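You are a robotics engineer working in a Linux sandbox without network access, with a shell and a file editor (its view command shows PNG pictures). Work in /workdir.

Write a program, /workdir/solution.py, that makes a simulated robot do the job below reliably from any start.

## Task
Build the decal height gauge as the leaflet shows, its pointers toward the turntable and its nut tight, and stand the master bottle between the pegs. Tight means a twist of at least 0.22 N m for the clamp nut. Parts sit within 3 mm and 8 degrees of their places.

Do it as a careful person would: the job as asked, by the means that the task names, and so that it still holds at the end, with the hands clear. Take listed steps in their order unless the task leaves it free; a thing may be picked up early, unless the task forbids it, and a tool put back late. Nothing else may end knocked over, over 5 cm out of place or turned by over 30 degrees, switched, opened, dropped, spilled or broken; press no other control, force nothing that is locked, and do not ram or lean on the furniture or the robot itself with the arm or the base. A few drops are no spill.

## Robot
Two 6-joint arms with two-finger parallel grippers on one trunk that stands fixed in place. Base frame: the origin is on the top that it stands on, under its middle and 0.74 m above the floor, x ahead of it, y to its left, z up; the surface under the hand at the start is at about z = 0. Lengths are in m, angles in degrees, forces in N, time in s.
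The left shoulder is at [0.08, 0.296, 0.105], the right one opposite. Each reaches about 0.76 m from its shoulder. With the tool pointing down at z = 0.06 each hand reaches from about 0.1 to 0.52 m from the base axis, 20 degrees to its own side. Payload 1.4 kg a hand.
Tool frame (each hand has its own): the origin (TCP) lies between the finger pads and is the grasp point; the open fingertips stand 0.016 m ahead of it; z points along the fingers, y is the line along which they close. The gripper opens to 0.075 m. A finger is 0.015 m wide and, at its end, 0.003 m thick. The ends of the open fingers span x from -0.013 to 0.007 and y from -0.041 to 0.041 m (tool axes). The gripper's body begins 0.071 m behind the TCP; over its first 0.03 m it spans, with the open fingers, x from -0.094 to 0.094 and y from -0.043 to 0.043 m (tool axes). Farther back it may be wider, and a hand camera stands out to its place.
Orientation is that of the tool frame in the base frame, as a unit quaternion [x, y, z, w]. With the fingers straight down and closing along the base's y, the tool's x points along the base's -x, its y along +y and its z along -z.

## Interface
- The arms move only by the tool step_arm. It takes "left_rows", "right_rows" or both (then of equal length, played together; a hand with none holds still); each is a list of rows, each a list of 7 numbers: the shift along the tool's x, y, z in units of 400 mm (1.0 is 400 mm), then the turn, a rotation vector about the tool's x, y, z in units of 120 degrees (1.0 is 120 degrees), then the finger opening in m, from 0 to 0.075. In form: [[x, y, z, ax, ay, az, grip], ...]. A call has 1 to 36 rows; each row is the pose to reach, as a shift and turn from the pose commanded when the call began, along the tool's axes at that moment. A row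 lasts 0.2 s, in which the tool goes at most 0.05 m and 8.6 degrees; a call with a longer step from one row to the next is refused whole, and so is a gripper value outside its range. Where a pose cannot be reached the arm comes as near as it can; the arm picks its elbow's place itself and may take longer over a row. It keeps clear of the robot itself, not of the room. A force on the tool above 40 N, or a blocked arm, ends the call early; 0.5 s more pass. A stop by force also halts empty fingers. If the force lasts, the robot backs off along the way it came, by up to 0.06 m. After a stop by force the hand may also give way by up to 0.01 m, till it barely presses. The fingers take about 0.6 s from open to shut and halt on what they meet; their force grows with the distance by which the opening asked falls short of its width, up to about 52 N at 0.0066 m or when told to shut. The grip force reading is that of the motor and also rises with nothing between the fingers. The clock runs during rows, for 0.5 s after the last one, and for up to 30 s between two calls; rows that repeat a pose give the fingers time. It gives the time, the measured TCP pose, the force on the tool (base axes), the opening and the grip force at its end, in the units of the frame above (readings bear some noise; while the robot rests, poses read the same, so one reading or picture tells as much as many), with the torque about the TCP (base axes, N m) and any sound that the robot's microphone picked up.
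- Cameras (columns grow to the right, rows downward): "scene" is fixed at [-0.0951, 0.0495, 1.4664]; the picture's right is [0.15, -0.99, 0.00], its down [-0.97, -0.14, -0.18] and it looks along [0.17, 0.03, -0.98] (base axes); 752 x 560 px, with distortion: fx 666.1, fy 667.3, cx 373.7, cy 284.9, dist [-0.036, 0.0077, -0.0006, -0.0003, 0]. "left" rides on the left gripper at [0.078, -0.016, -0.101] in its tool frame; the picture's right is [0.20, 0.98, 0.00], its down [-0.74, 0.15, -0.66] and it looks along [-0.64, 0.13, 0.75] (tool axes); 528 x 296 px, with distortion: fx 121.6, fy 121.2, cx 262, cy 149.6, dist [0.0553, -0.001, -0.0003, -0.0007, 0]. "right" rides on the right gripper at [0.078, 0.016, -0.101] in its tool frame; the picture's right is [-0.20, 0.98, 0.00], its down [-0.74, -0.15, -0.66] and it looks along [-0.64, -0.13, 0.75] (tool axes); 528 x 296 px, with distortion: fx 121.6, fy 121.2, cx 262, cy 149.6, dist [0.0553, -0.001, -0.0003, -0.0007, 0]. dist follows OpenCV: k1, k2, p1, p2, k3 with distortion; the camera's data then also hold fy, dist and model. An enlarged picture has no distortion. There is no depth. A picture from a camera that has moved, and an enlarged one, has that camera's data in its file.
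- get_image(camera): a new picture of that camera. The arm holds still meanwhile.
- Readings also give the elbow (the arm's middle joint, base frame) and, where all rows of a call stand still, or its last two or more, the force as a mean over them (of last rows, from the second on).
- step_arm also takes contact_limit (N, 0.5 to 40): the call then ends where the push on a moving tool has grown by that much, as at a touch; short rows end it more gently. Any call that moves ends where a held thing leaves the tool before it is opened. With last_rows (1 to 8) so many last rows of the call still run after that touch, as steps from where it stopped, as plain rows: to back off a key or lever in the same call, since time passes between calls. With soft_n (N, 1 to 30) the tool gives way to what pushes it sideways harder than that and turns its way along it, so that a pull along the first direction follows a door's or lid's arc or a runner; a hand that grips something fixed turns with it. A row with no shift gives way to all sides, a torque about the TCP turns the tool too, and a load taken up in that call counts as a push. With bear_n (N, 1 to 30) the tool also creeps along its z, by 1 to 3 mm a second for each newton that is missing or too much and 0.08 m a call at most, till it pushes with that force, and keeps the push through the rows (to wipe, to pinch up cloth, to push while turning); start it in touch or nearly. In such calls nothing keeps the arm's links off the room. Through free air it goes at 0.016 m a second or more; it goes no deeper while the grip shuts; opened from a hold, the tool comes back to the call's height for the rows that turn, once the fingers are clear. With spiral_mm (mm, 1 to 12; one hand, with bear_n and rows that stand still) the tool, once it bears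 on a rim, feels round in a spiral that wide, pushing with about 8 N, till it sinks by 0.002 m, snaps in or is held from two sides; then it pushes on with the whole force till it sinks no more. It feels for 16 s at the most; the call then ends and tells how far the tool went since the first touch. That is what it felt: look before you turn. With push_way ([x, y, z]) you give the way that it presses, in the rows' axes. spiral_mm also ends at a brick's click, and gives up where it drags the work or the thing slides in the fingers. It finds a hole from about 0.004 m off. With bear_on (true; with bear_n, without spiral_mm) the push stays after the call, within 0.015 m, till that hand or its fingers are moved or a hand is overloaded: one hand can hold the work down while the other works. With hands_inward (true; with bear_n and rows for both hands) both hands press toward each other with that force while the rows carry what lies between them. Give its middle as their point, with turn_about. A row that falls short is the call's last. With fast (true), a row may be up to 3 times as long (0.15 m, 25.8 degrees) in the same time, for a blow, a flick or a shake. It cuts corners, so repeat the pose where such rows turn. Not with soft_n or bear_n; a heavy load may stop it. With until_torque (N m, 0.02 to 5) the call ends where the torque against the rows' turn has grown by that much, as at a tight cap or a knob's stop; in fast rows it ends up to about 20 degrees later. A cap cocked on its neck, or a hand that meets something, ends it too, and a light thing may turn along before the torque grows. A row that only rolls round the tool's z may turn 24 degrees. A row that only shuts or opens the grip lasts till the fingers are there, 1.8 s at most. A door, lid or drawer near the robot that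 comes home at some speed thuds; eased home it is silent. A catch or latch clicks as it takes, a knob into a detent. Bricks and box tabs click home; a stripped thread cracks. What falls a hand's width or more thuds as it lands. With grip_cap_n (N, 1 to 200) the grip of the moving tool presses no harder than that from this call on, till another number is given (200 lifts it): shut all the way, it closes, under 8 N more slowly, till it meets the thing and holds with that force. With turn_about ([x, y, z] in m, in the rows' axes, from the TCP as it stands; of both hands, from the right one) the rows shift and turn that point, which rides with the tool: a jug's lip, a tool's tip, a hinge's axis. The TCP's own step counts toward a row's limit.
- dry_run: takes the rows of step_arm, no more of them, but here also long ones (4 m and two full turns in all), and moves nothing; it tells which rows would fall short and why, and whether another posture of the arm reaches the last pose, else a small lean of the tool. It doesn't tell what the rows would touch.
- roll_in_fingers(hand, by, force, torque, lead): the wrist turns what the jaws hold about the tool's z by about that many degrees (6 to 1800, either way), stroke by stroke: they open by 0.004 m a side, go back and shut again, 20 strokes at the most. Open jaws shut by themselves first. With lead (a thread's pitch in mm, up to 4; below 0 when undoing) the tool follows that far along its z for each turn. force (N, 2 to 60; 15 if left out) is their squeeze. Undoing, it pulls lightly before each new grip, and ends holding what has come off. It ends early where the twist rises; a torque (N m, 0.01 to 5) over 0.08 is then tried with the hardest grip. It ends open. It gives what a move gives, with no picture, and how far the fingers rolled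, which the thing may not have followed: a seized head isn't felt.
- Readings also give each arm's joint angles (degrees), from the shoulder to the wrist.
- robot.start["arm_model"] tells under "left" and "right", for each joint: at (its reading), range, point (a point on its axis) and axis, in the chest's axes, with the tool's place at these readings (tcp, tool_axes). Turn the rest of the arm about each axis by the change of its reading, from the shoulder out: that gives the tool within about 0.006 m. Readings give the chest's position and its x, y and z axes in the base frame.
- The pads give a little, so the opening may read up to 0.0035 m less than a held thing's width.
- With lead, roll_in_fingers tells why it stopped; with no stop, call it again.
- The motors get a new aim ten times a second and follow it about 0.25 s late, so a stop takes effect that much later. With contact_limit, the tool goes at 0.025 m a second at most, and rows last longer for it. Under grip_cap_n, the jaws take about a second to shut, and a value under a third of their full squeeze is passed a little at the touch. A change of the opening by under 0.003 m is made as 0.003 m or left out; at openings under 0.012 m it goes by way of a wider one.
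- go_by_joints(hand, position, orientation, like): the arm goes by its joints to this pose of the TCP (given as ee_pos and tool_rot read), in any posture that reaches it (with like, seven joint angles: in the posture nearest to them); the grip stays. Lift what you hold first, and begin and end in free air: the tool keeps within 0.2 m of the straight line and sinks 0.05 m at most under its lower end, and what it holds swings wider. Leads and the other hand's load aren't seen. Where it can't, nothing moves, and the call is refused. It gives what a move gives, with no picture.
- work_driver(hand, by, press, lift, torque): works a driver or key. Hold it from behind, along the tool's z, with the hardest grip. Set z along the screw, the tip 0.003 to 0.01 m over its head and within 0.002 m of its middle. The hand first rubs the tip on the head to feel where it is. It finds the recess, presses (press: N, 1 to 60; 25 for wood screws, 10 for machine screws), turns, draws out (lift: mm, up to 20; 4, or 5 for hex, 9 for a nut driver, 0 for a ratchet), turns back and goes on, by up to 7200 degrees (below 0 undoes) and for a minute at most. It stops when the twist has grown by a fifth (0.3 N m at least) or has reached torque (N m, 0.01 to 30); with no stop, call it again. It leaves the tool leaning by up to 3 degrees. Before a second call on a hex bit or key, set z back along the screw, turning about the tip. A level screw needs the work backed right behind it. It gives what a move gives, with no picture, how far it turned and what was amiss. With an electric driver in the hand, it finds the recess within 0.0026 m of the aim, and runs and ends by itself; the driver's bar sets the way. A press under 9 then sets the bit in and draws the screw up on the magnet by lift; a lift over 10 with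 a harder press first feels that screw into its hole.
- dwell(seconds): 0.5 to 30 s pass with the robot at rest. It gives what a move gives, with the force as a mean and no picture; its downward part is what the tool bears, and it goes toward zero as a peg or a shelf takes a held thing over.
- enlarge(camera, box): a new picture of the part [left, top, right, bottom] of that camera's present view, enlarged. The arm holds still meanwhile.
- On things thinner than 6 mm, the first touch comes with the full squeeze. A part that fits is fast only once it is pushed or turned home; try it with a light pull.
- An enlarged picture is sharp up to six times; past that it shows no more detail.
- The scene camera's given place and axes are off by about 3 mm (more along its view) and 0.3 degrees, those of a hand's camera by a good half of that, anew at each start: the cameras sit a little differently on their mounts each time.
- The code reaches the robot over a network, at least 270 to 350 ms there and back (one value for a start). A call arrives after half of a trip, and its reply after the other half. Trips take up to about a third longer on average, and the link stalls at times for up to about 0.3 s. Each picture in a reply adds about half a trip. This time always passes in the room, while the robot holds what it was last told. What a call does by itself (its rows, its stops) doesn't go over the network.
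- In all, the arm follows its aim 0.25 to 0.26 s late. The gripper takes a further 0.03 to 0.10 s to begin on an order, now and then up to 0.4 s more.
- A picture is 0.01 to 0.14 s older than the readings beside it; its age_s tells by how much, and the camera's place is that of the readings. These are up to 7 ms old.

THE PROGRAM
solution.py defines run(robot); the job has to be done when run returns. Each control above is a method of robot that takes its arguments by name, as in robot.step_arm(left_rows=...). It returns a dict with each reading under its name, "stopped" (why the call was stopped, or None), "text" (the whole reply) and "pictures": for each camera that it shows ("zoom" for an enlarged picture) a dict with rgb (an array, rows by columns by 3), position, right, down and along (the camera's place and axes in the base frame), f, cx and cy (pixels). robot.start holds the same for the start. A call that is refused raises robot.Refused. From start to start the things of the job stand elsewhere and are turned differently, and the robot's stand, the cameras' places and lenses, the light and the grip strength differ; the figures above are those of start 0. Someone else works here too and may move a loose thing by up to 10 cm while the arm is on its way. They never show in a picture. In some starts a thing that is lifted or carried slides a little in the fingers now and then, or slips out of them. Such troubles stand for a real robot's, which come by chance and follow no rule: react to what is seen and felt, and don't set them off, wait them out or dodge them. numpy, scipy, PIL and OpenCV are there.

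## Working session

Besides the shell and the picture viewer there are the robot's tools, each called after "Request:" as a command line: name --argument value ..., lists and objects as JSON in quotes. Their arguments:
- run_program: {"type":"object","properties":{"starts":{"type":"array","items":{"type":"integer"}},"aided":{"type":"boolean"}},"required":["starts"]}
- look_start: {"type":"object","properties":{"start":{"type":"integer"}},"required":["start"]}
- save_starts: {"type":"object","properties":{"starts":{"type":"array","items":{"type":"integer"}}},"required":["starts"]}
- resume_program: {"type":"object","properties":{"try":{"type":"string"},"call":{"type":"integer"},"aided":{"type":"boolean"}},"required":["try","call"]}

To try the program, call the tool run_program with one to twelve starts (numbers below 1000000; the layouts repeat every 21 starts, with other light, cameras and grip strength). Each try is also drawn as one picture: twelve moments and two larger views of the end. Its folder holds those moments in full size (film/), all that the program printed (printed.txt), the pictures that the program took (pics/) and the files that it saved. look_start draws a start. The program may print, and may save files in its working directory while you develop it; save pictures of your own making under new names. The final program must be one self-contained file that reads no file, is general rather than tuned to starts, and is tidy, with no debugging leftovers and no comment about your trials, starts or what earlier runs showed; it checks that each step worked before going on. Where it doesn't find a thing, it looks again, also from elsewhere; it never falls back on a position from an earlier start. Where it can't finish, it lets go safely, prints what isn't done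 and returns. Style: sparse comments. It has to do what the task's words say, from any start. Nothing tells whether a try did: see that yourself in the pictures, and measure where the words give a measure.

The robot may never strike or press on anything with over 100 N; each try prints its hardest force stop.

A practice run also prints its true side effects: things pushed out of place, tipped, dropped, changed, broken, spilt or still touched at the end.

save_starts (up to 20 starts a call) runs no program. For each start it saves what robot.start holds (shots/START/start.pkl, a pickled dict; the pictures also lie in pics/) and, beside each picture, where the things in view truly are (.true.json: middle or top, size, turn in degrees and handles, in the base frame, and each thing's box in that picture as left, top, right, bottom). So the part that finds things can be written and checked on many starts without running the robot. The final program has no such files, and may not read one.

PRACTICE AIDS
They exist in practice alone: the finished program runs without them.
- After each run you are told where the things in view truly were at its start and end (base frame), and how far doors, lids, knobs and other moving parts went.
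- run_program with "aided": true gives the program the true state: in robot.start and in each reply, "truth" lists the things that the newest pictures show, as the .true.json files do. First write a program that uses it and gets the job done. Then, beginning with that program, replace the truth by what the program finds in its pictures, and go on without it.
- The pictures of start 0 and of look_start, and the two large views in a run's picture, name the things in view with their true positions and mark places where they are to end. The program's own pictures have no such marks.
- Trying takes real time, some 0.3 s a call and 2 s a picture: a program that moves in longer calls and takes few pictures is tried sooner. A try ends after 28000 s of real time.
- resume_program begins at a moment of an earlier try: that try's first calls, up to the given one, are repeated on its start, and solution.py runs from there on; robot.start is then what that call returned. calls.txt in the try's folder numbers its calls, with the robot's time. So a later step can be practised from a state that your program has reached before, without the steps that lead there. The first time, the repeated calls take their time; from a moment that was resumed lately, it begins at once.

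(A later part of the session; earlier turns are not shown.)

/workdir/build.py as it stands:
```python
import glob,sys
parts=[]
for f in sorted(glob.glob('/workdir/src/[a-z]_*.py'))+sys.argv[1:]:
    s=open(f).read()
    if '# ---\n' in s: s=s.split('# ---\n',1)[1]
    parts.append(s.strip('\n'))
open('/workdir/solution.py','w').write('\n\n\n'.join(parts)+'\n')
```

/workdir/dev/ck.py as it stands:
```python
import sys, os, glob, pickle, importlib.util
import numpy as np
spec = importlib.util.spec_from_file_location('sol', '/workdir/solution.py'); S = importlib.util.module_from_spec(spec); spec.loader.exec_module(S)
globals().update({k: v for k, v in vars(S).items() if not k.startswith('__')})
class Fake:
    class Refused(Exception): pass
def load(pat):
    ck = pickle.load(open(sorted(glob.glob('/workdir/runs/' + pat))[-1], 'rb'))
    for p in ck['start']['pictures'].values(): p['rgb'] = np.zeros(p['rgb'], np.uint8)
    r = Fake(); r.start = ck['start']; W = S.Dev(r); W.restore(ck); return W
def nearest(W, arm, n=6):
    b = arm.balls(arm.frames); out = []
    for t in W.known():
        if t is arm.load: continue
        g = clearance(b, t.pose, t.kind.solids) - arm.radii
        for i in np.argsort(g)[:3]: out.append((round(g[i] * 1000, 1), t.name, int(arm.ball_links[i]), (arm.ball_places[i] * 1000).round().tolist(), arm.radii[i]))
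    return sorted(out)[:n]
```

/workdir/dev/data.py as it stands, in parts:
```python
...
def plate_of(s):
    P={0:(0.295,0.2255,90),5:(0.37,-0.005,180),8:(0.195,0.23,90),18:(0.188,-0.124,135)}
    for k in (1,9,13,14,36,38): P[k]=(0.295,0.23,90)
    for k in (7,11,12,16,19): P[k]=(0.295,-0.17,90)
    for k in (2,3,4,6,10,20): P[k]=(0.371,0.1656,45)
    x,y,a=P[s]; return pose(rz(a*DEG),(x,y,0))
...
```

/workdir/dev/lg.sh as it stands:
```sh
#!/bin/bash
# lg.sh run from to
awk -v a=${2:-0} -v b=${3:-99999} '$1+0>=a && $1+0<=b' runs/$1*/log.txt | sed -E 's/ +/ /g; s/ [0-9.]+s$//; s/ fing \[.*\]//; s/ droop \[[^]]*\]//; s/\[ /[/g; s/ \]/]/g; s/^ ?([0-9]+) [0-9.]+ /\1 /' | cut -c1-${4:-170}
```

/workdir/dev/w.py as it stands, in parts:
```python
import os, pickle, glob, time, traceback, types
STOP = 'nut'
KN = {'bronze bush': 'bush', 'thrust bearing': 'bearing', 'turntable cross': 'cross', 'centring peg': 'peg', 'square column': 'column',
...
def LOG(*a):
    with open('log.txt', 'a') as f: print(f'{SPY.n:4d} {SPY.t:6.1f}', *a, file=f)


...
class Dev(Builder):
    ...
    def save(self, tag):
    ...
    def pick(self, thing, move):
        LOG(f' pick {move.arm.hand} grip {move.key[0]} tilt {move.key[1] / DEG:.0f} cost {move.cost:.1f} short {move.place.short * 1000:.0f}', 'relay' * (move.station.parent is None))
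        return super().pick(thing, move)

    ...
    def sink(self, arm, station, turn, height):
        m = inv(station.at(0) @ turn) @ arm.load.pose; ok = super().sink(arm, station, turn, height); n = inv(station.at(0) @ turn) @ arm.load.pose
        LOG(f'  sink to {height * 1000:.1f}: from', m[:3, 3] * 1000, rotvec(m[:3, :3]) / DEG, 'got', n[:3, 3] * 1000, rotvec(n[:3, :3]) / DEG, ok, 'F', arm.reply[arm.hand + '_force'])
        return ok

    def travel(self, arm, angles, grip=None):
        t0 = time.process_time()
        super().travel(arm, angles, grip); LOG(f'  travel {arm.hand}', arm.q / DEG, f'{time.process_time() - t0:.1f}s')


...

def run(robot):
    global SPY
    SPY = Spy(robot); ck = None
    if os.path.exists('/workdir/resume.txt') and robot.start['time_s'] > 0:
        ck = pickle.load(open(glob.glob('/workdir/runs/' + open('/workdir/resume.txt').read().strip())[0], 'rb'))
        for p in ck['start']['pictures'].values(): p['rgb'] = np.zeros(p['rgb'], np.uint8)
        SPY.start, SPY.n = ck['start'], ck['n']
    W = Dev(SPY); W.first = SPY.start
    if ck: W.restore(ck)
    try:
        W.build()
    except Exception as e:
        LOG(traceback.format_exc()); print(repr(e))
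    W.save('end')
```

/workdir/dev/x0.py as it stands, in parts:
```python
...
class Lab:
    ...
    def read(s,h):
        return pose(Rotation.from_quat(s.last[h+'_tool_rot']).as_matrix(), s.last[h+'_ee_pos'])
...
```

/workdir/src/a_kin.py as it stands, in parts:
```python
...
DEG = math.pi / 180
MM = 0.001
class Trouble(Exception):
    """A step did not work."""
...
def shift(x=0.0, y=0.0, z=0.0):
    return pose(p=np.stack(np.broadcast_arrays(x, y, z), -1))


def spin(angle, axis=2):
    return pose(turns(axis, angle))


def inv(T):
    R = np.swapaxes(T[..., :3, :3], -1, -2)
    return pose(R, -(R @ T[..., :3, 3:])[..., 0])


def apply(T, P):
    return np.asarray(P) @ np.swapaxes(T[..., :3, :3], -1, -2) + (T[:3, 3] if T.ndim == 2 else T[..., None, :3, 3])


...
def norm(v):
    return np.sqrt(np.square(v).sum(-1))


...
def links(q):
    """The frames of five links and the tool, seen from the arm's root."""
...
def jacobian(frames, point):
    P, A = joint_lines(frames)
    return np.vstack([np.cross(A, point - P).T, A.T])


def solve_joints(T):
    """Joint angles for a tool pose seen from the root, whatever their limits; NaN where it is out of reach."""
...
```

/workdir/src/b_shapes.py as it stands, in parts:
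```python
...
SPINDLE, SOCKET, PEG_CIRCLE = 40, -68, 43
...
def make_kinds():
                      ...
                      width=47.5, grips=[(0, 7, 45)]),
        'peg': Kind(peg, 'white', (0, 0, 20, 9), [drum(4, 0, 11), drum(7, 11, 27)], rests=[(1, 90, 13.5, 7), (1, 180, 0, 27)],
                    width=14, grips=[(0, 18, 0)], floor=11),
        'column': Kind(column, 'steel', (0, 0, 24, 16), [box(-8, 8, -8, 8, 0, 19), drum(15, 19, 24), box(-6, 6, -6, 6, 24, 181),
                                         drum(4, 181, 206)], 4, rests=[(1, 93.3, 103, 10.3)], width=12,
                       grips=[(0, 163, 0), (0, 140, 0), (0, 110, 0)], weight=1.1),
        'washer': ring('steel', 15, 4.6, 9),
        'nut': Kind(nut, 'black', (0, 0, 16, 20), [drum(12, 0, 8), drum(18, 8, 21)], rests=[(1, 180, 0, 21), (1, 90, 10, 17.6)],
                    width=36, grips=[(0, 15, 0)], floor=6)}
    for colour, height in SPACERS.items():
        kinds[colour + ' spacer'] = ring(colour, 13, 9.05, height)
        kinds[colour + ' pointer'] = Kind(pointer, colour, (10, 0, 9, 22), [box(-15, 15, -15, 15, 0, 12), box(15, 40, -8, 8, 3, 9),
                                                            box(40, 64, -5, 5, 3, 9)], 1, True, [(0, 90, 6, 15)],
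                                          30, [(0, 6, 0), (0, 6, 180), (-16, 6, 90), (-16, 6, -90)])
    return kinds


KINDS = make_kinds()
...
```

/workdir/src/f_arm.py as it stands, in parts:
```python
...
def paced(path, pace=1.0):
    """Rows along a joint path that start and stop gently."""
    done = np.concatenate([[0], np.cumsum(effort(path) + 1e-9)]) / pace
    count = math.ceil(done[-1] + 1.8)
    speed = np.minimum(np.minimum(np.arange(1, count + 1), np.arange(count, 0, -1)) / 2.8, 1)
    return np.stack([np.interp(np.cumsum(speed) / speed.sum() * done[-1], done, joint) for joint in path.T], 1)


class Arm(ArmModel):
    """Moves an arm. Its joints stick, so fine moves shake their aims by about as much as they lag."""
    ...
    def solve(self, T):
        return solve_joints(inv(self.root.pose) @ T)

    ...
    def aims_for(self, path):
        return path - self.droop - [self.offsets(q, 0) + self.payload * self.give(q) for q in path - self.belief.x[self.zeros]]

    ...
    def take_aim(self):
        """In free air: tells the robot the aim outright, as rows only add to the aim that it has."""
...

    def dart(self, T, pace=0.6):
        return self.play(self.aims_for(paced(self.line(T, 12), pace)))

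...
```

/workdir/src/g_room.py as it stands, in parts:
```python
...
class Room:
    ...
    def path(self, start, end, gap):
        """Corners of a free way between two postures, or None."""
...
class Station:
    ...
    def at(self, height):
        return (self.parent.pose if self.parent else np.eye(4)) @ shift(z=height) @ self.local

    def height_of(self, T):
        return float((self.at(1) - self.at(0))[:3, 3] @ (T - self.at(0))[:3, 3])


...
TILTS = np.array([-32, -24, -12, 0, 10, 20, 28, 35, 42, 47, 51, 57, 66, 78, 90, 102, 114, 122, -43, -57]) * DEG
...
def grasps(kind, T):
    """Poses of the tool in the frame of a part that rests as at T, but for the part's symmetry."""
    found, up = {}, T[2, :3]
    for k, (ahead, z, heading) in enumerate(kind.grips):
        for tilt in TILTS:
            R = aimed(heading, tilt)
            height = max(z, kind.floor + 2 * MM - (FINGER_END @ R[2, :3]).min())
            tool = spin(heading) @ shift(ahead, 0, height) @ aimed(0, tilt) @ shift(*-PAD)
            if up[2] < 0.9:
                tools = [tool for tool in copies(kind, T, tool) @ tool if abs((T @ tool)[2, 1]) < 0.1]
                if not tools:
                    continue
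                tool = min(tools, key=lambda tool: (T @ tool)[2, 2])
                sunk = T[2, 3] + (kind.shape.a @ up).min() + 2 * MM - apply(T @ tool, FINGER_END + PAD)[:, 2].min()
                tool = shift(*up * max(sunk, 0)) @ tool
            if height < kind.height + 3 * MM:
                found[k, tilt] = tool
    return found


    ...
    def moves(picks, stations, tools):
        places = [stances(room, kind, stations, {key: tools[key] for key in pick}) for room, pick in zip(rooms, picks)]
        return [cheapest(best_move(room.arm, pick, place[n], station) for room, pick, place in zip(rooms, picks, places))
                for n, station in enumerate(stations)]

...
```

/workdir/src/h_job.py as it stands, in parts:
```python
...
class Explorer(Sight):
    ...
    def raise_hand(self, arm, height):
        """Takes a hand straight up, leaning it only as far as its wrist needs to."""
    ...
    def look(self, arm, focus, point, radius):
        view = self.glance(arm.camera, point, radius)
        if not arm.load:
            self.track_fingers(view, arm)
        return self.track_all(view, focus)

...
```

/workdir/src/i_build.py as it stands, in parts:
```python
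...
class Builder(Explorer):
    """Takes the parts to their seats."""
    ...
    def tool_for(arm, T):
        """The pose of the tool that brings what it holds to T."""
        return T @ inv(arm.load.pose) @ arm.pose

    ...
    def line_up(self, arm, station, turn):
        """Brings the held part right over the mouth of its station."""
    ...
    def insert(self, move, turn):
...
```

```bash
cd /workdir; python - <<'E'
p='src/g_room.py'; s=open(p).read()
s=s.replace("if height < kind.height + 3 * MM:","if height < kind.height + 4.5 * MM:")
open(p,'w').write(s)
p='src/b_shapes.py'; s=open(p).read()
s=s.replace("width=36, grips=[(0, 15, 0)], floor=6)","width=36, grips=[(0, 15, 0)], floor=3)")
open(p,'w').write(s)
p='src/f_arm.py'; s=open(p).read()
s=s.replace("""    def dart(self""","""    def sweep(self, path, grip=None, **options):
        \"\"\"Sets the grip, then follows a path a row a step, each joint's aim as far ahead as the joint lags.\"\"\"
        aims = self.aims_for(path)
        lead = 0.8 * np.abs(self.SLACK) * np.clip(np.diff(aims, axis=0) / norm(np.diff(aims, axis=0))[:, None] / 0.06, -1, 1)
        return self.play(np.vstack([self.aim, aims[1:] + lead]), grip, **options)

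    def dart(self""")
open(p,'w').write(s)
p='dev/w.py'; s=open(p).read()
s=s.replace("STOP = 'nut'","STOP = 'bottle'")
s=s.replace("""def run(robot):""","""_play = Arm.play
def play(self, aims, grip=None, **o):
    q0, a0 = self.q.copy(), self.aim.copy(); ok = _play(self, aims, grip, **o)
    with open('moves.pkl', 'ab') as f: pickle.dump(dict(n=SPY.n, hand=self.hand, q0=q0, a0=a0, aims=np.array(aims), q=self.q, pay=self.payload, held=bool(self.load), ok=ok, F=self.reply[self.hand + '_force'], M=self.reply[self.hand + '_ft_torque']), f)
    return ok
Arm.play = play
_place = Dev.place
def place(self, move):
    arm, station, thing = move.arm, move.station, move.arm.load
    if thing.name != 'nut' or not station.parent: return _place(self, move)
    turn = move.place.tool @ inv(move.pick.tool)
    self.travel(arm, arm.solve(self.tool_for(arm, station.at(move.place.rise) @ turn)))
    self.line_up(arm, station, turn)
    self.sink(arm, station, turn, station.depth - 0.003)
    self.look(arm, [thing], station.at(0.02)[:3, 3], 0.03)
    LOG('nut height', station.height_of(thing.pose) * 1000)
    self.save('nuton')
    raise Trouble('dev stop')
Dev.place = place


def run(robot):""")
open(p,'w').write(s)
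E
python build.py dev/w.py; ls runs/018_start13/ck*washer*;  echo '018_start13/ck_0437*' > resume.txt
cat > /tmp/a.py <<'E'
import sys; sys.path.insert(0,'/workdir/dev')
from ck import *
import data
W=load('018_start13/ck_*end*'); k=KINDS['nut']; tools=grasps(k,np.eye(4))
yaws=np.arange(-180,180,3)*DEG
for s in data.LAY:
    P=data.plate_of(s); 
    if not (isinstance(P,np.ndarray) and P.shape==(4,4)): print(P); break
    top=apply(P,(SOCKET*MM,0,0.204)); out=f'{s:2d} {(top[:2]*1000).round()}'
    for arm in W.arms:
        out+=f' | {arm.hand[0]} r={norm(top[:2]-arm.origin[:2,3]):.2f}'
        for t in (20,28,35,42,51,66):
            tool=tools[0,TILTS[np.argmin(abs(TILTS-t*DEG))]]
            q=solve_joints(inv(arm.origin)@shift(*top)@shift(z=0.02)@spin(yaws)@tool)
            ok=(np.nan_to_num(np.minimum(q-arm.low,arm.high-q).min(-1),nan=-1)>4*DEG)&(abs(q[:,4])<62*DEG)
            out+=f' {t}:{ok.sum()*3:3d}'
    print(out)
E
python /tmp/a.py
```

```text
runs/018_start13/ck_0437_washer.pkl
 0 [295. 158.] | l r=0.27 20:  0 28: 72 35: 96 42:102 51:108 66: 90 | r r=0.51 20:  0 28:  0 35:  0 42: 57 51: 96 66:117
 1 [295. 162.] | l r=0.27 20:  0 28: 75 35: 93 42:105 51:111 66: 90 | r r=0.52 20:  0 28:  0 35:  0 42: 51 51: 93 66:117
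 2 [323. 118.] | l r=0.32 20:  0 28: 78 35: 99 42:111 51:120 66: 99 | r r=0.49 20:  0 28:  0 35:  9 42: 78 51:105 66:117
 3 [323. 118.] | l r=0.32 20:  0 28: 78 35: 99 42:111 51:120 66: 99 | r r=0.49 20:  0 28:  0 35:  9 42: 78 51:105 66:117
 4 [323. 118.] | l r=0.32 20:  0 28: 78 35: 99 42:111 51:120 66: 99 | r r=0.49 20:  0 28:  0 35:  9 42: 78 51:105 66:117
 5 [438.  -5.] | l r=0.49 20:  0 28:  0 35: 33 42: 81 51:105 66:117 | r r=0.48 20:  0 28:  0 35: 45 42: 84 51:108 66:117
 6 [323. 118.] | l r=0.32 20:  0 28: 78 35: 99 42:111 51:120 66: 99 | r r=0.49 20:  0 28:  0 35:  9 42: 78 51:105 66:117
 7 [ 295. -238.] | l r=0.59 20:  0 28:  0 35:  0 42:  0 51: 12 66: 93 | r r=0.24 20:  0 28: 63 35: 87 42: 93 51: 99 66: 81
 8 [195. 162.] | l r=0.19 20:  0 28: 27 35: 63 42: 72 51: 75 66: 60 | r r=0.48 20:  0 28:  0 35: 42 42: 84 51:108 66:117
 9 [295. 162.] | l r=0.27 20:  0 28: 75 35: 93 42:105 51:111 66: 90 | r r=0.52 20:  0 28:  0 35:  0 42: 51 51: 93 66:117
10 [323. 118.] | l r=0.32 20:  0 28: 78 35: 99 42:111 51:120 66: 99 | r r=0.49 20:  0 28:  0 35:  9 42: 78 51:105 66:117
11 [ 295. -238.] | l r=0.59 20:  0 28:  0 35:  0 42:  0 51: 12 66: 93 | r r=0.24 20:  0 28: 63 35: 87 42: 93 51: 99 66: 81
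12 [ 295. -238.] | l r=0.59 20:  0 28:  0 35:  0 42:  0 51: 12 66: 93 | r r=0.24 20:  0 28: 63 35: 87 42: 93 51: 99 66: 81
13 [295. 162.] | l r=0.27 20:  0 28: 75 35: 93 42:105 51:111 66: 90 | r r=0.52 20:  0 28:  0 35:  0 42: 51 51: 93 66:117
14 [295. 162.] | l r=0.27 20:  0 28: 75 35: 93 42:105 51:111 66: 90 | r r=0.52 20:  0 28:  0 35:  0 42: 51 51: 93 66:117
36 [295. 162.] | l r=0.27 20:  0 28: 75 35: 93 42:105 51:111 66: 90 | r r=0.52 20:  0 28:  0 35:  0 42: 51 51: 93 66:117
16 [ 295. -238.] | l r=0.59 20:  0 28:  0 35:  0 42:  0 51: 12 66: 93 | r r=0.24 20:  0 28: 63 35: 87 42: 93 51: 99 66: 81
38 [295. 162.] | l r=0.27 20:  0 28: 75 35: 93 42:105 51:111 66: 90 | r r=0.52 20:  0 28:  0 35:  0 42: 51 51: 93 66:117
18 [ 236. -172.] | l r=0.50 20:  0 28:  0 35:  0 42: 69 51: 99 66:117 | r r=0.22 20:  0 28: 51 35: 75 42: 87 51: 87 66: 69
19 [ 295. -238.] | l r=0.59 20:  0 28:  0 35:  0 42:  0 51: 12 66: 93 | r r=0.24 20:  0 28: 63 35: 87 42: 93 51: 99 66: 81
20 [323. 118.] | l r=0.32 20:  0 28: 78 35: 99 42:111 51:120 66: 99 | r r=0.49 20:  0 28:  0 35:  9 42: 78 51:105 66:117
```

Request:
resume_program --try "018_start13" --call 437 --aided true

```text
start 13: the program ran to its end; ended at 963 s after 47 calls; force stops 0; side effects: gauge knob is still touched; picture: runs/019_start13/film.png
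truly, at the start (base frame, m): bronze bush middle [0.209, 0.357, 0.011], turned -165.0 degrees; thrust bearing middle [0.248, 0.425, 0.006], turned -18.0 degrees; turntable cross middle [0.181, 0.619, 0.007], turned 122.0 degrees; centring peg middle [0.38, 0.603, 0.017], turned -90.0 degrees; centring peg middle [0.38, 0.558, 0.017], turned -90.0 degrees; centring peg middle [0.38, 0.513, 0.017], turned -90.0 degrees; centring peg middle [0.352, 0.404, 0.014], turned -121.0 degrees; square column middle [0.176, 0.098, 0.103], turned -170.0 degrees; yellow spacer middle [0.322, -0.174, 0.008], turned 46.0 degrees; yellow pointer middle [0.285, -0.016, 0.006], turned -170.0 degrees; green spacer middle [0.49, 0.102, 0.014], turned -57.0 degrees; green pointer middle [0.267, -0.121, 0.006], turned -172.0 degrees; orange spacer middle [0.425, -0.143, 0.023], turned 39.0 degrees; orange pointer middle [0.323, 0.062, 0.006], turned -121.0 degrees; purple spacer middle [0.475, 0.054, 0.01], turned -85.0 degrees; purple pointer middle [0.325, -0.069, 0.006], turned -180.0 degrees
truly, at the end (base frame, m): turntable cross middle [0.296, 0.27, 0.03], turned 90.0 degrees; square column middle [0.295, 0.162, 0.116], turned -90.0 degrees; yellow pointer middle [0.295, 0.186, 0.059], turned -90.0 degrees; green pointer middle [0.295, 0.186, 0.099], turned -90.0 degrees; orange spacer middle [0.296, 0.162, 0.128], turned 69.0 degrees; purple spacer middle [0.295, 0.162, 0.172], turned -85.0 degrees; purple pointer middle [0.296, 0.186, 0.188], turned -91.0 degrees; thick washer middle [0.295, 0.162, 0.199], turned 79.0 degrees; master bottle middle [0.46, 0.327, 0.104], turned -62.0 degrees; clamp nut middle [0.297, 0.161, 0.229], turned -89.0 degrees; gauge leaflet middle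 [0.63, 0.104, 0.133], turned -90.0 degrees
Trouble('dev stop')
```

```bash
cd /workdir; dev/lg.sh 019_start13 437 500 150 | grep -v ' see .*z[1-2]\.' | cut -c1-150 | head -60; ls runs/019_start13/ov | tail -9; ls runs/019_start13/pics | tail -3
```

```text
437 == washer
438 see scene z3.0 plate 0.71/0.6
439 travel right [-1.8 12. -18.4 18.6 2. -1.2]
439 pick left grip 0 tilt 28 cost 0.7 short 0 
440 travel left [-13.5 9.7 25.3 29.8 -16.2 22.5]
442 see left z5.0 washer 0.72/1.0 e=[-4.9 2.1 0.]t0
443 glide err [-0.5 3.8 1.] 0.5 pay 0.0 F [0.2, -0.4, -0.6]
444 see left z6.0 washer 0.85/1.0 e=[-5. 2.1 0.1]t0
445 glide err [-1.8 1.3 -1.] 0.3 pay 0.0 F [-0.5, 0.7, -1.2]
446 glide err [-1.4 1.8 -0.6] 0.3 pay 0.0 F [0.4, 1.0, 0.1]
447 glide err [0. 1.1 1.5] 0.3 pay 0.0 F [0.5, -0.5, 0.4]
448 held gap 28.5 off [0.1 -0. 1.6] [0. -0.1 0.]
449 glide err [0. 0.4 -0.6] 0.2 pay 0.2 F [0.2, 0.3, -1.2]
450 travel left [-28.7 -9.1 -8.8 77.5 -4.6 -1.6]
452 glide err [0.9 -2.7 1.5] 0.3 pay 0.2 F [-0.8, 0.0, -1.6]
453 see left z5.7 column 0.69/0.2 e=[-5. 1.9 0.1]y-1.0t0; washer 0.77/0.9 e=[-5.6 1.6 0.8]t0
454 glide err [0.4 -1.9 1.4] 0.2 pay 0.2 F [0.0, -0.9, -0.9]
455 see left z5.8 column 0.69/0.1 e=[-5. 1.9 0.1]y-1.1t0; washer 0.80/0.9 e=[-5.5 2.3 0.7]t0
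456 glide err [0.1 -2. 0.2] 0.3 pay 0.2 F [-0.2, 0.6, -0.8]
457 see left z5.7 column 0.70/0.1 e=[-5. 1.9 0.1]y-1.1t0; washer 0.83/0.9 e=[-5.5 1.7 1.4]t0
458 glide err [0.5 -1.1 0.1] 0.2 pay 0.2 F [0.9, -0.2, -0.5]
459 see left z5.7 column 0.86/0.1 e=[-5. 1.9 0.2]y-0.1t0; washer 0.81/0.9 e=[-5.5 2.4 1.1]t0
460 glide err [-0.2 -0.4 0.8] 0.2 pay 0.2 F [0.7, -0.5, 0.6]
461 see left z5.8 column 0.87/0.1 e=[-5. 1.8 0.2]y-0.8t0; washer 0.80/0.9 e=[-4.6 2.6 1.1]t0
462 sink to 18.0: from [0.1 -0.9 28.9] [0. -0. 0.8] got [-0.2 0.6 16.9] [0.1 0.1 -0.] True F [-0.7, 0.3, -2.6]
463 sink to -1.5: from [-0.2 0.6 16.9] [0.1 0.1 -0.] got [-0.9 0.5 0.1] [-0.3 -0.2 -0.2] True F [-0.5, 0.9, -0.7]
465 see left z4.7 washer 0.88/0.9 e=[-4.2 1.7 0.6]t0
467 see left z5.0 washer 0.81/0.9 e=[-4.8 1.5 0.6]t0
467 == nut
468 pick left grip 0 tilt 35 cost 0.5 short 0 
469 travel left [-42.5 22.6 5.9 23.9 -4.2 -3.4]
471 see left z4.2 nut 0.46/1.0 e=[-5.2 1.2 -1.2]t0
472 glide err [-1.3 3.4 -0.2] 0.3 pay 0.0 F [-1.4, 0.5, -1.1]
473 see left z5.2 nut 0.57/1.0 e=[-5.2 1.2 -1.1]t0
474 glide err [-2. 2.3 -0.5] 0.3 pay 0.0 F [-0.6, 1.0, -0.7]
475 glide err [-0.8 2.5 -0.] 0.1 pay 0.0 F [-0.8, 0.9, -0.4]
476 glide err [-0.6 1.7 0.7] 0.3 pay 0.0 F [-1.4, 1.2, -0.2]
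477 held gap 34.8 off [-0.9 0. 1.4] [-0. 0.2 -0.]
478 glide err [-1.6 1. -3.9] 0.4 pay 0.2 F [-0.1, 0.4, -2.0]
479 travel left [-28.9 -16.2 -1.4 71.8 -4.7 -2.3]
481 glide err [0.3 -0.9 3.2] 0.2 pay 0.3 F [-0.8, -1.2, -1.6]
482 see left z4.9 column 0.83/0.1 e=[-5.3 1.6 -0.]y-0.9t0; nut 0.51/1.0 e=[-5. 1.8 -0.7]t1
483 sink to 12.0: from [-0.7 -0.7 21.3] [-0.1 -0. -0.2] got [0.9 -1.5 13.9] [0.1 -0.1 -0.2] True F [0.1, -0.3, -0.8]
484 see left z5.6 nut 0.51/1.0 e=[-5.2 1.4 -0.3]t1
484 nut height 13.72832529633201
484 Traceback (most recent call last):
0465.jpg
0467.jpg
0468.jpg
0470.jpg
0471.jpg
0473.jpg
0480.jpg
0482.jpg
0484.jpg
539_zoom.png
541_zoom.json
541_zoom.png
```

```bash
cd /workdir; ls runs/019_start13/pics/*.png | tail -7; python - <<'E'
import cv2,glob,numpy as np
f=sorted(glob.glob('/workdir/runs/019_start13/pics/*zoom.png'))[-5:]
ims=[cv2.imread(x) for x in (f[0],f[1],f[3],f[4])]
ims=[np.clip((im/255.)**0.6*255,0,255).astype(np.uint8)[::-1,::-1] for im in ims]
print([i.shape for i in ims])
ims=[cv2.resize(i,None,fx=1.25,fy=1.25,interpolation=cv2.INTER_CUBIC) for i in ims]
cv2.imwrite('/tmp/v.png',np.vstack([np.hstack(ims[:2]),np.hstack(ims[2:])]))
E
```

```text
runs/019_start13/pics/524_zoom.png
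runs/019_start13/pics/526_zoom.png
runs/019_start13/pics/527_zoom.png
runs/019_start13/pics/530_zoom.png
runs/019_start13/pics/537_zoom.png
runs/019_start13/pics/539_zoom.png
runs/019_start13/pics/541_zoom.png
[(296, 528, 3), (296, 528, 3), (296, 528, 3), (296, 528, 3)]
```

View /tmp/v.png

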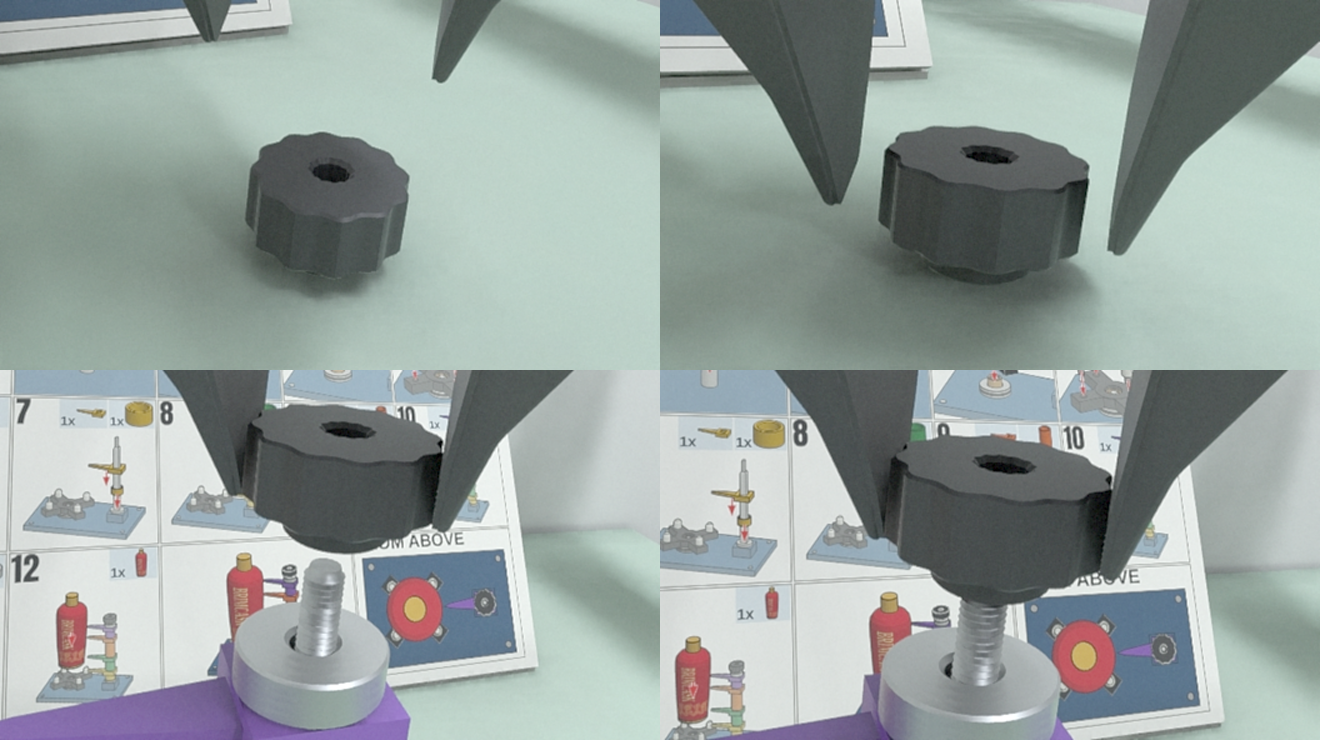

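```bash
cd /workdir; cat dev/ref.py dev/rv.py | cut -c1-220; cat > /tmp/a.py <<'E'
import sys; sys.path.insert(0,'/workdir/dev')
from ck import *
W=load('019_start13/ck_*end*')
M=[]
with open('/workdir/runs/019_start13/moves.pkl','rb') as f:
    while True:
        try: M.append(pickle.load(f))
        except EOFError: break
np.set_printoptions(precision=2)
for m in M:
    if len(m['aims'])>2: print(m['n'],m['hand'][0],len(m['aims']),'move',((m['aims'][-1]-m['q0'])/DEG).round(1),'res',(m['q']-m['aims'][-1])/DEG)
E
python /tmp/a.py | sed -E 's/ +/ /g'
```

```text
from rv import *
def refine(make,th,sig,data,names,reaches=(7,5,4,3,2.5,2.5),prior=spread(3,1.5)):
    """data: (view, T cam, screens)"""
    th=np.array(th,float); th0=th.copy(); sig=np.array(sig,float); n=len(th); Ts=[d[1].copy() for d in data]; X=np.zeros((len(data),6))
    for reach in reaches:
        sh=make(*th); dv=[]
        for q in range(n):
            s2=make(*(th+0.02*np.eye(n)[q])); V2=np.vstack([s2.a,s2.b]); dv.append([(V2[norm(V[:,None]-V2).argmin(1)]-V)/0.02 for V in (sh.a,sh.b)])
        dv=np.array(dv); H=np.zeros((n+X.size,)*2); g=np.zeros(len(H)); res=[]
        for c,(v,_,sc) in enumerate(data):
            T=Ts[c]@twist(X[c]); o=Outline(v,sh,T,sc)
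            if len(o.P)<20: continue
            uv,nrm,F=o.project(T); off,clear=v.edge_offsets(uv,nrm,reach*max(1,v.f/400)); a,b=sh.a,sh.b
            t=np.clip(((o.P[:,None]-a)*(b-a)).sum(-1)/np.square(b-a).sum(-1),0,1); j=norm(a+(b-a)*t[...,None]-o.P[:,None]).argmin(1); t=t[np.arange(len(j)),j][:,None]
            Jn=(nrm[:,None]@F)[:,0]; J=np.c_[((dv[:,0,j]*(1-t)+dv[:,1,j]*t)*Jn[:,:3]).sum(-1).T,Jn]
            w=clear*o.weight/(1+(off/(0.35*reach))**2)**2; ix=np.r_[:n,n+6*c:n+6*c+6]; H[np.ix_(ix,ix)]+=J.T@(J*w[:,None]); g[ix]+=J.T@(w*off); res+=list(off[clear>0.5])
        pr=np.r_[1/sig**2,np.tile(1/prior**2,len(data))]; dx=np.linalg.solve(H+np.diag(pr),g-pr*np.r_[th-th0,X.ravel()]); th+=dx[:n]; X+=dx[n:].reshape(X.shape)
    sd=np.sqrt(np.diag(np.linalg.inv(H+np.diag(pr)))[:n]); print('res',np.median(np.abs(res)),' '.join(f'{k}={a:.2f}±{b:.2f}' for k,a,b in zip(names.split(),th,sd)))
    return make(*th),[T@twist(x) for T,x in zip(Ts,X)]
def scr(e,but):
    eye=inv(e['eye']); sh=[(KINDS[n.rstrip(' 1234')].shape,eye@T) for n,T in e['poses'].items() if n!=but]+[(s,eye@T) for s,T in fing(e)]
    return Screens(sh,np.zeros((0,3)),np.zeros(0))
def show(sh,data,Ts,ks,s=1.5):
    ims=[]
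    for k in ks:
        v,_,sc=data[k]; im=cv2.resize(np.ascontiguousarray(v.rgb[...,::-1]),None,fx=s,fy=s,interpolation=cv2.INTER_CUBIC); o=Outline(v,sh,Ts[k],sc)
        for p in v.pixels(apply(Ts[k],o.P)): cv2.circle(im,tuple(np.round(((p+0.5)*s-0.5)*16).astype(int).tolist()),8,(0,255,255),-1,cv2.LINE_AA,4)
        ims.append(im)
    mont(ims,2)
if __name__=='__main__':
    def make(cut,th,sx,stop,sch,kx,kh,ktop,hole,hch,qx,qy,qr,qz):
        slab = loft([[(x * (110 - c), y * (70 - c), z) for x, y in ((-1, -1), (1, -1), (1, 1), (-1, 1))] for c, z in ((cut, 0), (0, cut), (0, th-cut), (cut, th))])
        head = lathe([(0, 0), (qr, 0), (qr, 0.3), (0, 0.31)], 16)
        return Shape(slab, moved(lathe([(0, 0), (6, 0), (6, stop-sch), (6-sch, stop), (0, stop)], 24), shift(sx)), moved(tube(kh, hole, -2, ktop, 0, hch, 4), shift(kx)),marks=[moved(head, shift(x, y, qz)) for x in (-qx, 
    data=[]
    for s in (13,34):
        for e in [e for e in views(f'015_start{s}').values() if e['cam']=='left'][:12]:
            v=view_of(e); T=inv(e['eye'])@e['poses']['plate']; sc=scr(e,'plate'); f=fit(v,KINDS['plate'].shape,T,np.diag(spread(2,0.5)**2),sc); print(f'{f.score:.2f}',end=' ')
            if f.share>0.35: data.append((v,T@twist(f.motion),sc))
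    sh,Ts=refine(make,[1.2,12,40,33,1.5,-68,18,31,8.4,1.5,98,58,4.4,12],[.5,.01,1,2,.5,1,1,2,.5,.5,1,1,1,1],data,'cut th sx stop sch kx kh ktop hole hch qx qy qr qz')
    show(sh,data,Ts,[1,2,4,6])
from t import *
def views(run):
    d=glob.glob(f'/workdir/runs/{run}')[0]; pics=sorted(glob.glob(d+'/pics/*_zoom.png')); out={}
    with open(d+'/views.pkl','rb') as f:
        while True:
            try: e=pickle.load(f)
            except EOFError: break
            e['png']=pics[e['k']-1]; out[e['n']]=e
    return out
def view_of(e): return View(None,cv2.imread(e['png'])[...,::-1].copy(),e['f'],e['centre'])
def draw(e,shapes,s=2,box=None):
    v=view_of(e); im=cv2.resize(np.ascontiguousarray(v.rgb[...,::-1]),None,fx=s,fy=s,interpolation=cv2.INTER_CUBIC); im=(255*(im/255.)**0.7).astype(np.uint8)
    for sh,T in shapes:
        T=inv(e['eye'])@T; o=Outline(v,sh,T)
        for p in v.pixels(apply(T,o.P)): cv2.circle(im,tuple(np.round(((p+0.5)*s-0.5)*16).astype(int).tolist()),10,(0,255,255),-1,cv2.LINE_AA,4)
    if box: im=im[box[1]*s:box[3]*s,box[0]*s:box[2]*s]
    return im
def fing(e):
    T,g=e['arms'][e['cam']=='right']; return [(FINGERS[s],T@shift(y=s*g/2)) for s in (1,-1)]
439 r 17 move [-58.3 -19.8 31. -44.9 -24.1 21.8] res [ 0.1 1.15 -0.37 1.16 1.04 -0.68]
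440 l 12 move [-17.9 -12. 67.3 -19.7 -14. 25.6] res [ 0.81 1.3 -0.48 1.68 0.94 -0.33]
443 l 14 move [-1. 0.1 2.8 -5.4 -0.9 0.4] res [0.56 0.14 0.2 0.96 0.44 0.34]
445 l 9 move [-0.6 0.3 0.2 -2.1 -0.4 -0.4] res [0.33 0.16 0.54 0.64 0.47 0.32]
446 l 12 move [-0.3 -0.2 -0.5 -0.6 -0.5 -0.3] res [0.41 0.15 0.44 0.78 0.48 0.32]
447 l 8 move [-0.5 -0.1 -0.6 -0.8 -0.6 -0.4] res [0.41 0.05 0.16 1.12 0.58 0.29]
449 l 14 move [-0.3 -2. -3.2 3.7 -0.4 -0.2] res [0.39 0.44 0.27 0.92 0.38 0.42]
450 l 16 move [-14.9 -19.7 -32.8 47.8 12.3 -26.2] res [ 0.26 1.77 -1.64 0.74 -0.27 1.25]
452 l 14 move [-0.4 -4. 7.8 -4.9 0. -1.2] res [ 0.18 0.94 -0.52 1.28 0.22 0. ]
454 l 12 move [-0. -1.1 0.8 -1.4 -0.1 -0. ] res [ 0.03 0.88 -0.55 1.22 0.31 -0.02]
456 l 12 move [ 0.1 -1. 0.7 -1.3 -0.3 0.1] res [-0.16 0.88 -0.4 1.03 0.37 -0.02]
458 l 12 move [ 0.3 -0.9 0.5 -1. -0.4 0.1] res [-0.02 1.04 -0.56 1.15 0.22 0.02]
460 l 12 move [ 0.4 -0.8 0.3 -1. -0.1 -0.7] res [-0.08 0.83 -0.52 1.15 0.37 -0.17]
462 l 9 move [ 0.3 -2.1 4.1 -3.5 -0.9 1. ] res [ 0.06 0.78 -0.18 1.04 0.25 0.05]
463 l 11 move [-0.1 -2.5 6.2 -5.4 -0.2 -0.1] res [-0.02 0.43 -0.41 1.19 0.22 0.11]
466 l 7 move [ 0.1 3.5 -13.9 8.9 -0.4 0.1] res [-0.1 0.45 -0.24 0.45 0.32 -0.05]
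469 l 13 move [-14.9 35.2 12. -54.6 0.2 -0.8] res [ 0.45 -1. -0.4 1.96 0.17 -0.19]
472 l 15 move [-0.6 2.7 3.7 -6.9 -0.2 0.2] res [ 0.27 0.17 0.43 0.49 0.04 -0.08]
474 l 9 move [-0.3 0.3 -0.4 -1.1 0.1 0.1] res [ 0.23 0.1 0.62 0.58 -0.13 -0.09]
475 l 12 move [-0.2 -0.1 -0.6 -0.6 0.1 0.1] res [0.28 0.11 0.54 0.48 0.01 0.08]
476 l 8 move [-0.4 0.1 -0.8 -0.4 0.1 -0.1] res [ 0.34 -0.07 0.71 0.32 -0.12 -0.04]
478 l 15 move [-0.1 -2.5 -4. 5.1 -0.2 0. ] res [ 0.1 0.61 0.65 0.49 0.21 -0.04]
479 l 16 move [ 14.5 -41.8 -6.8 47.2 -0.4 0.6] res [-0.48 1.61 -1.44 2.21 -0.1 0.44]
481 l 14 move [ 0.6 -4.1 7.6 -6.7 0.1 -0.5] res [ 0.05 0.82 -0.57 1.33 0.06 0.05]
483 l 9 move [ 0. -1.4 2.8 -3. -0. -0. ] res [-0.06 1.11 -0.72 1.33 0.2 0.06]
```

```bash
cd /workdir; grep -c '!!' runs/018_start13/log.txt; cat > dev/x1.py <<'E'
import pickle
def run(robot):
    W = Builder(robot); arm = W.arms[1]
    W.raise_hand(arm, 0.31)
    arm.play(paced(np.linspace(arm.aim, [arm.aim[0], -22 * DEG, -10 * DEG, 80 * DEG, 0, 0], 20)))
    arm.play(paced(np.linspace(arm.aim, [-90 * DEG, -22 * DEG, -10 * DEG, 80 * DEG, 0, 0], 20)))
    def sq(n, h): return np.where(np.arange(n)[::-1] // h % 2, -1, 1)
    prof = {'A': np.linspace(1.5, .75, 10) * sq(10, 2), 'B': np.linspace(1.6, .4, 14) * sq(14, 2), 'C': np.linspace(2.4, .8, 12) * sq(12, 1),
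            'D': np.linspace(1.5, .6, 18) * sq(18, 2), 'N': np.zeros(3)}
    dice = np.random.default_rng(0); out = []
    for post in ([-90, 31, -50, 63, 24, -22], [-90, 58, -50, 38, 0, 0], [-90, 25, 0, 40, 0, 0], [-90, -15, 0, 72, 0, 0]):
        post = np.array(post) * DEG
        arm.play(paced(np.linspace(arm.aim, post, 20))); arm.take_aim()
        for rep in range(6):
            for name, p in prof.items():
                way = dice.choice([-1, 1], 6) * dice.uniform(2.2, 3, 6) * DEG * [1, 1, 1, 1, 1, 1]
                aims = np.vstack([post + way] * 3 + [post + way / 2] + [post + p[:, None] * Arm.SLACK, post])
                arm.play(aims); out.append((post, name, way, arm.q - post))
    pickle.dump(out, open('x1.pkl', 'wb'))
E
python build.py dev/x1.py
```

```text
0
```

Request:
run_program --starts '[13,34]'

```text
start 13: the program ran to its end; ended at 529 s after 132 calls; force stops 0; side effects: none; picture: runs/020_start13/film.png
truly, at the start (base frame, m): bronze bush middle [0.209, 0.357, 0.011], turned -165.0 degrees; thrust bearing middle [0.248, 0.425, 0.006], turned -18.0 degrees; turntable cross middle [0.181, 0.619, 0.007], turned 122.0 degrees; centring peg middle [0.38, 0.603, 0.017], turned -90.0 degrees; centring peg middle [0.38, 0.558, 0.017], turned -90.0 degrees; centring peg middle [0.38, 0.513, 0.017], turned -90.0 degrees; centring peg middle [0.352, 0.404, 0.014], turned -121.0 degrees; square column middle [0.176, 0.098, 0.103], turned -170.0 degrees; yellow spacer middle [0.322, -0.174, 0.008], turned 46.0 degrees; yellow pointer middle [0.285, -0.016, 0.006], turned -170.0 degrees; green spacer middle [0.49, 0.102, 0.014], turned -57.0 degrees; green pointer middle [0.267, -0.121, 0.006], turned -172.0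 degrees; orange spacer middle [0.425, -0.143, 0.023], turned 39.0 degrees; orange pointer middle [0.323, 0.062, 0.006], turned -121.0 degrees; purple spacer middle [0.475, 0.054, 0.01], turned -85.0 degrees; purple pointer middle [0.325, -0.069, 0.006], turned -180.0 degrees
truly, at the end (base frame, m): bronze bush middle [0.209, 0.357, 0.011], turned -165.0 degrees; thrust bearing middle [0.248, 0.425, 0.006], turned -18.0 degrees; turntable cross middle [0.181, 0.619, 0.007], turned 122.0 degrees; centring peg middle [0.38, 0.603, 0.017], turned -90.0 degrees; centring peg middle [0.38, 0.558, 0.017], turned -90.0 degrees; centring peg middle [0.38, 0.513, 0.017], turned -90.0 degrees; centring peg middle [0.352, 0.404, 0.014], turned -121.0 degrees; square column middle [0.176, 0.098, 0.103], turned -170.0 degrees; yellow spacer middle [0.322, -0.174, 0.008], turned 46.0 degrees; yellow pointer middle [0.285, -0.016, 0.006], turned -170.0 degrees; green spacer middle [0.49, 0.102, 0.014], turned -57.0 degrees; green pointer middle [0.267, -0.121, 0.006], turned -172.0 degrees; orange spacer middle [0.425, -0.143, 0.023], turned 39.0 degrees; orange pointer middle [0.323, 0.062, 0.006], turned -121.0 degrees; purple spacer middle [0.475, 0.054, 0.01], turned -85.0 degrees; purple pointer middle [0.325, -0.069, 0.006], turned -180.0 degrees

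start 34: the program ran to its end; ended at 527 s after 132 calls; force stops 0; side effects: none; picture: runs/020_start34/film.png
truly, at the start (base frame, m): bronze bush middle [0.209, 0.357, 0.011], turned -165.0 degrees; thrust bearing middle [0.248, 0.425, 0.006], turned -18.0 degrees; turntable cross middle [0.181, 0.619, 0.007], turned 122.0 degrees; centring peg middle [0.38, 0.603, 0.017], turned -90.0 degrees; centring peg middle [0.38, 0.558, 0.017], turned -90.0 degrees; centring peg middle [0.38, 0.513, 0.017], turned -90.0 degrees; centring peg middle [0.352, 0.404, 0.014], turned -121.0 degrees; square column middle [0.176, 0.098, 0.103], turned -170.0 degrees; yellow spacer middle [0.322, -0.174, 0.008], turned 46.0 degrees; yellow pointer middle [0.285, -0.016, 0.006], turned -170.0 degrees; green spacer middle [0.49, 0.102, 0.014], turned -57.0 degrees; green pointer middle [0.267, -0.121, 0.006], turned -172.0 degrees; orange spacer middle [0.425, -0.143, 0.023], turned 39.0 degrees; orange pointer middle [0.323, 0.062, 0.006], turned -121.0 degrees; purple spacer middle [0.475, 0.054, 0.01], turned -85.0 degrees; purple pointer middle [0.325, -0.069, 0.006], turned -180.0 degrees
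truly, at the end (base frame, m): bronze bush middle [0.209, 0.357, 0.011], turned -165.0 degrees; thrust bearing middle [0.248, 0.425, 0.006], turned -18.0 degrees; turntable cross middle [0.181, 0.619, 0.007], turned 122.0 degrees; centring peg middle [0.38, 0.603, 0.017], turned -90.0 degrees; centring peg middle [0.38, 0.558, 0.017], turned -90.0 degrees; centring peg middle [0.38, 0.513, 0.017], turned -90.0 degrees; centring peg middle [0.352, 0.404, 0.014], turned -121.0 degrees; square column middle [0.176, 0.098, 0.103], turned -170.0 degrees; yellow spacer middle [0.322, -0.174, 0.008], turned 46.0 degrees; yellow pointer middle [0.285, -0.016, 0.006], turned -170.0 degrees; green spacer middle [0.49, 0.102, 0.014], turned -57.0 degrees; green pointer middle [0.267, -0.121, 0.006], turned -172.0 degrees; orange spacer middle [0.425, -0.143, 0.023], turned 39.0 degrees; orange pointer middle [0.323, 0.062, 0.006], turned -121.0 degrees; purple spacer middle [0.475, 0.054, 0.01], turned -85.0 degrees; purple pointer middle [0.325, -0.069, 0.006], turned -180.0 degrees
```

```bash
cd /workdir; cat > /tmp/a.py <<'E'
import sys; sys.path.insert(0,'/workdir/src')
from a_kin import *
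import pickle
np.set_printoptions(precision=2,suppress=True,linewidth=200)
for s in (13,34):
    out=pickle.load(open(f'/workdir/runs/020_start{s}/x1.pkl','rb'))
    for k in range(4):
        o=out[30*k:30*k+30]; post=o[0][0]; F=links(post); J=jacobian(F,F[5,:3,3])[:3]
        mean=np.mean([r[3] for r in o if r[1]!='N'],0)
        print(s,post/DEG,'mean',mean/DEG,'slack',np.mean([(r[3]-mean)*np.sign(r[2]) for r in o if r[1]=='N'],0)/DEG)
        for n in 'ABCD':
            R=np.array([r[3] for r in o if r[1]==n]); print('   ',n,'sd',R.std(0)/DEG,'tcp rms',np.sqrt(np.mean(((R-mean)@J.T)**2,0))*1000)
E
python /tmp/a.py
```

```text
13 [-90.  31. -50.  63.  24. -22.] mean [ 0.02  0.19 -0.   -0.01 -0.09  0.02] slack [0.12 0.89 0.03 1.16 0.73 0.5 ]
    A sd [0.02 0.17 0.35 0.14 0.11 0.05] tcp rms [0.46 0.79 2.88]
    B sd [0.06 0.23 0.3  0.14 0.09 0.04] tcp rms [0.4  0.78 2.06]
    C sd [0.05 0.52 0.31 0.14 0.2  0.07] tcp rms [0.81 1.65 4.83]
    D sd [0.03 0.15 0.28 0.14 0.07 0.04] tcp rms [0.33 0.43 1.77]
13 [-90.  58. -50.  38.   0.   0.] mean [ 0.05  0.32  0.18  0.04 -0.02 -0.02] slack [0.03 0.64 0.53 0.85 0.52 0.65]
    A sd [0.04 0.62 0.29 0.24 0.07 0.06] tcp rms [0.58 0.71 5.58]
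    B sd [0.05 0.59 0.41 0.26 0.07 0.04] tcp rms [0.44 0.7  6.23]
    C sd [0.02 0.73 0.3  0.32 0.16 0.04] tcp rms [0.73 0.67 7.83]
    D sd [0.04 0.49 0.24 0.14 0.03 0.06] tcp rms [0.44 0.82 6.17]
13 [-90.  25.   0.  40.   0.   0.] mean [ 0.04  0.27  0.19  0.08 -0.02 -0.01] slack [0.16 1.2  0.75 0.8  0.56 0.59]
    A sd [0.04 0.17 0.12 0.07 0.1  0.05] tcp rms [0.4  0.46 1.14]
    B sd [0.04 0.18 0.1  0.09 0.11 0.07] tcp rms [0.27 0.1  1.23]
    C sd [0.04 0.46 0.2  0.18 0.23 0.06] tcp rms [0.87 1.64 4.06]
    D sd [0.03 0.2  0.12 0.06 0.08 0.04] tcp rms [0.51 0.54 1.45]
13 [-90. -15.   0.  72.   0.   0.] mean [ 0.04  0.09  0.18 -0.01 -0.1   0.04] slack [0.24 0.53 0.65 0.9  0.62 0.54]
    A sd [0.03 0.1  0.1  0.2  0.07 0.06] tcp rms [0.35 0.7  0.62]
    B sd [0.06 0.15 0.05 0.12 0.11 0.11] tcp rms [0.26 0.86 0.73]
    C sd [0.16 0.01 0.14 0.27 0.22 0.11] tcp rms [0.86 1.45 0.97]
    D sd [0.07 0.07 0.11 0.09 0.07 0.05] tcp rms [0.27 0.36 0.75]
34 [-90.  31. -50.  63.  24. -22.] mean [ 0.06  0.18  0.03  0.   -0.11  0.03] slack [0.14 1.2  0.25 0.67 0.75 0.52]
    A sd [0.05 0.25 0.38 0.1  0.05 0.07] tcp rms [0.55 0.86 3.09]
    B sd [0.07 0.27 0.15 0.22 0.06 0.07] tcp rms [0.58 0.74 2.71]
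    C sd [0.07 0.42 0.19 0.23 0.24 0.06] tcp rms [0.64 1.55 4.25]
    D sd [0.04 0.24 0.36 0.2  0.08 0.03] tcp rms [0.49 0.69 3.03]
34 [-90.  58. -50.  38.   0.   0.] mean [ 0.06  0.45  0.12  0.08 -0.02 -0.01] slack [0.   0.8  0.53 0.85 0.65 0.59]
    A sd [0.04 0.47 0.37 0.31 0.08 0.05] tcp rms [0.5  0.55 5.73]
    B sd [0.03 0.51 0.33 0.2  0.05 0.03] tcp rms [0.24 1.16 7.2 ]
    C sd [0.04 0.7  0.43 0.23 0.14 0.07] tcp rms [0.7  1.04 9.22]
    D sd [0.05 0.61 0.25 0.14 0.09 0.04] tcp rms [0.57 0.56 6.8 ]
34 [-90.  25.   0.  40.   0.   0.] mean [ 0.07  0.21  0.17  0.06 -0.05 -0.02] slack [0.16 1.18 0.57 0.72 0.62 0.45]
    A sd [0.04 0.28 0.13 0.14 0.13 0.06] tcp rms [0.46 0.4  1.93]
    B sd [0.03 0.21 0.11 0.11 0.11 0.04] tcp rms [0.46 0.4  1.68]
    C sd [0.06 0.54 0.12 0.21 0.16 0.05] tcp rms [0.85 1.23 4.09]
    D sd [0.06 0.17 0.11 0.09 0.09 0.07] tcp rms [0.38 0.5  1.65]
34 [-90. -15.   0.  72.   0.   0.] mean [ 0.09  0.12  0.21  0.02 -0.14  0.03] slack [0.33 0.55 0.63 0.87 0.47 0.67]
    A sd [0.06 0.11 0.1  0.15 0.08 0.1 ] tcp rms [0.48 0.95 0.68]
    B sd [0.05 0.08 0.07 0.14 0.06 0.09] tcp rms [0.21 1.04 0.7 ]
    C sd [0.11 0.04 0.11 0.2  0.26 0.08] tcp rms [0.7  1.2  0.83]
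    D sd [0.03 0.06 0.1  0.11 0.08 0.06] tcp rms [0.28 0.33 0.82]
```

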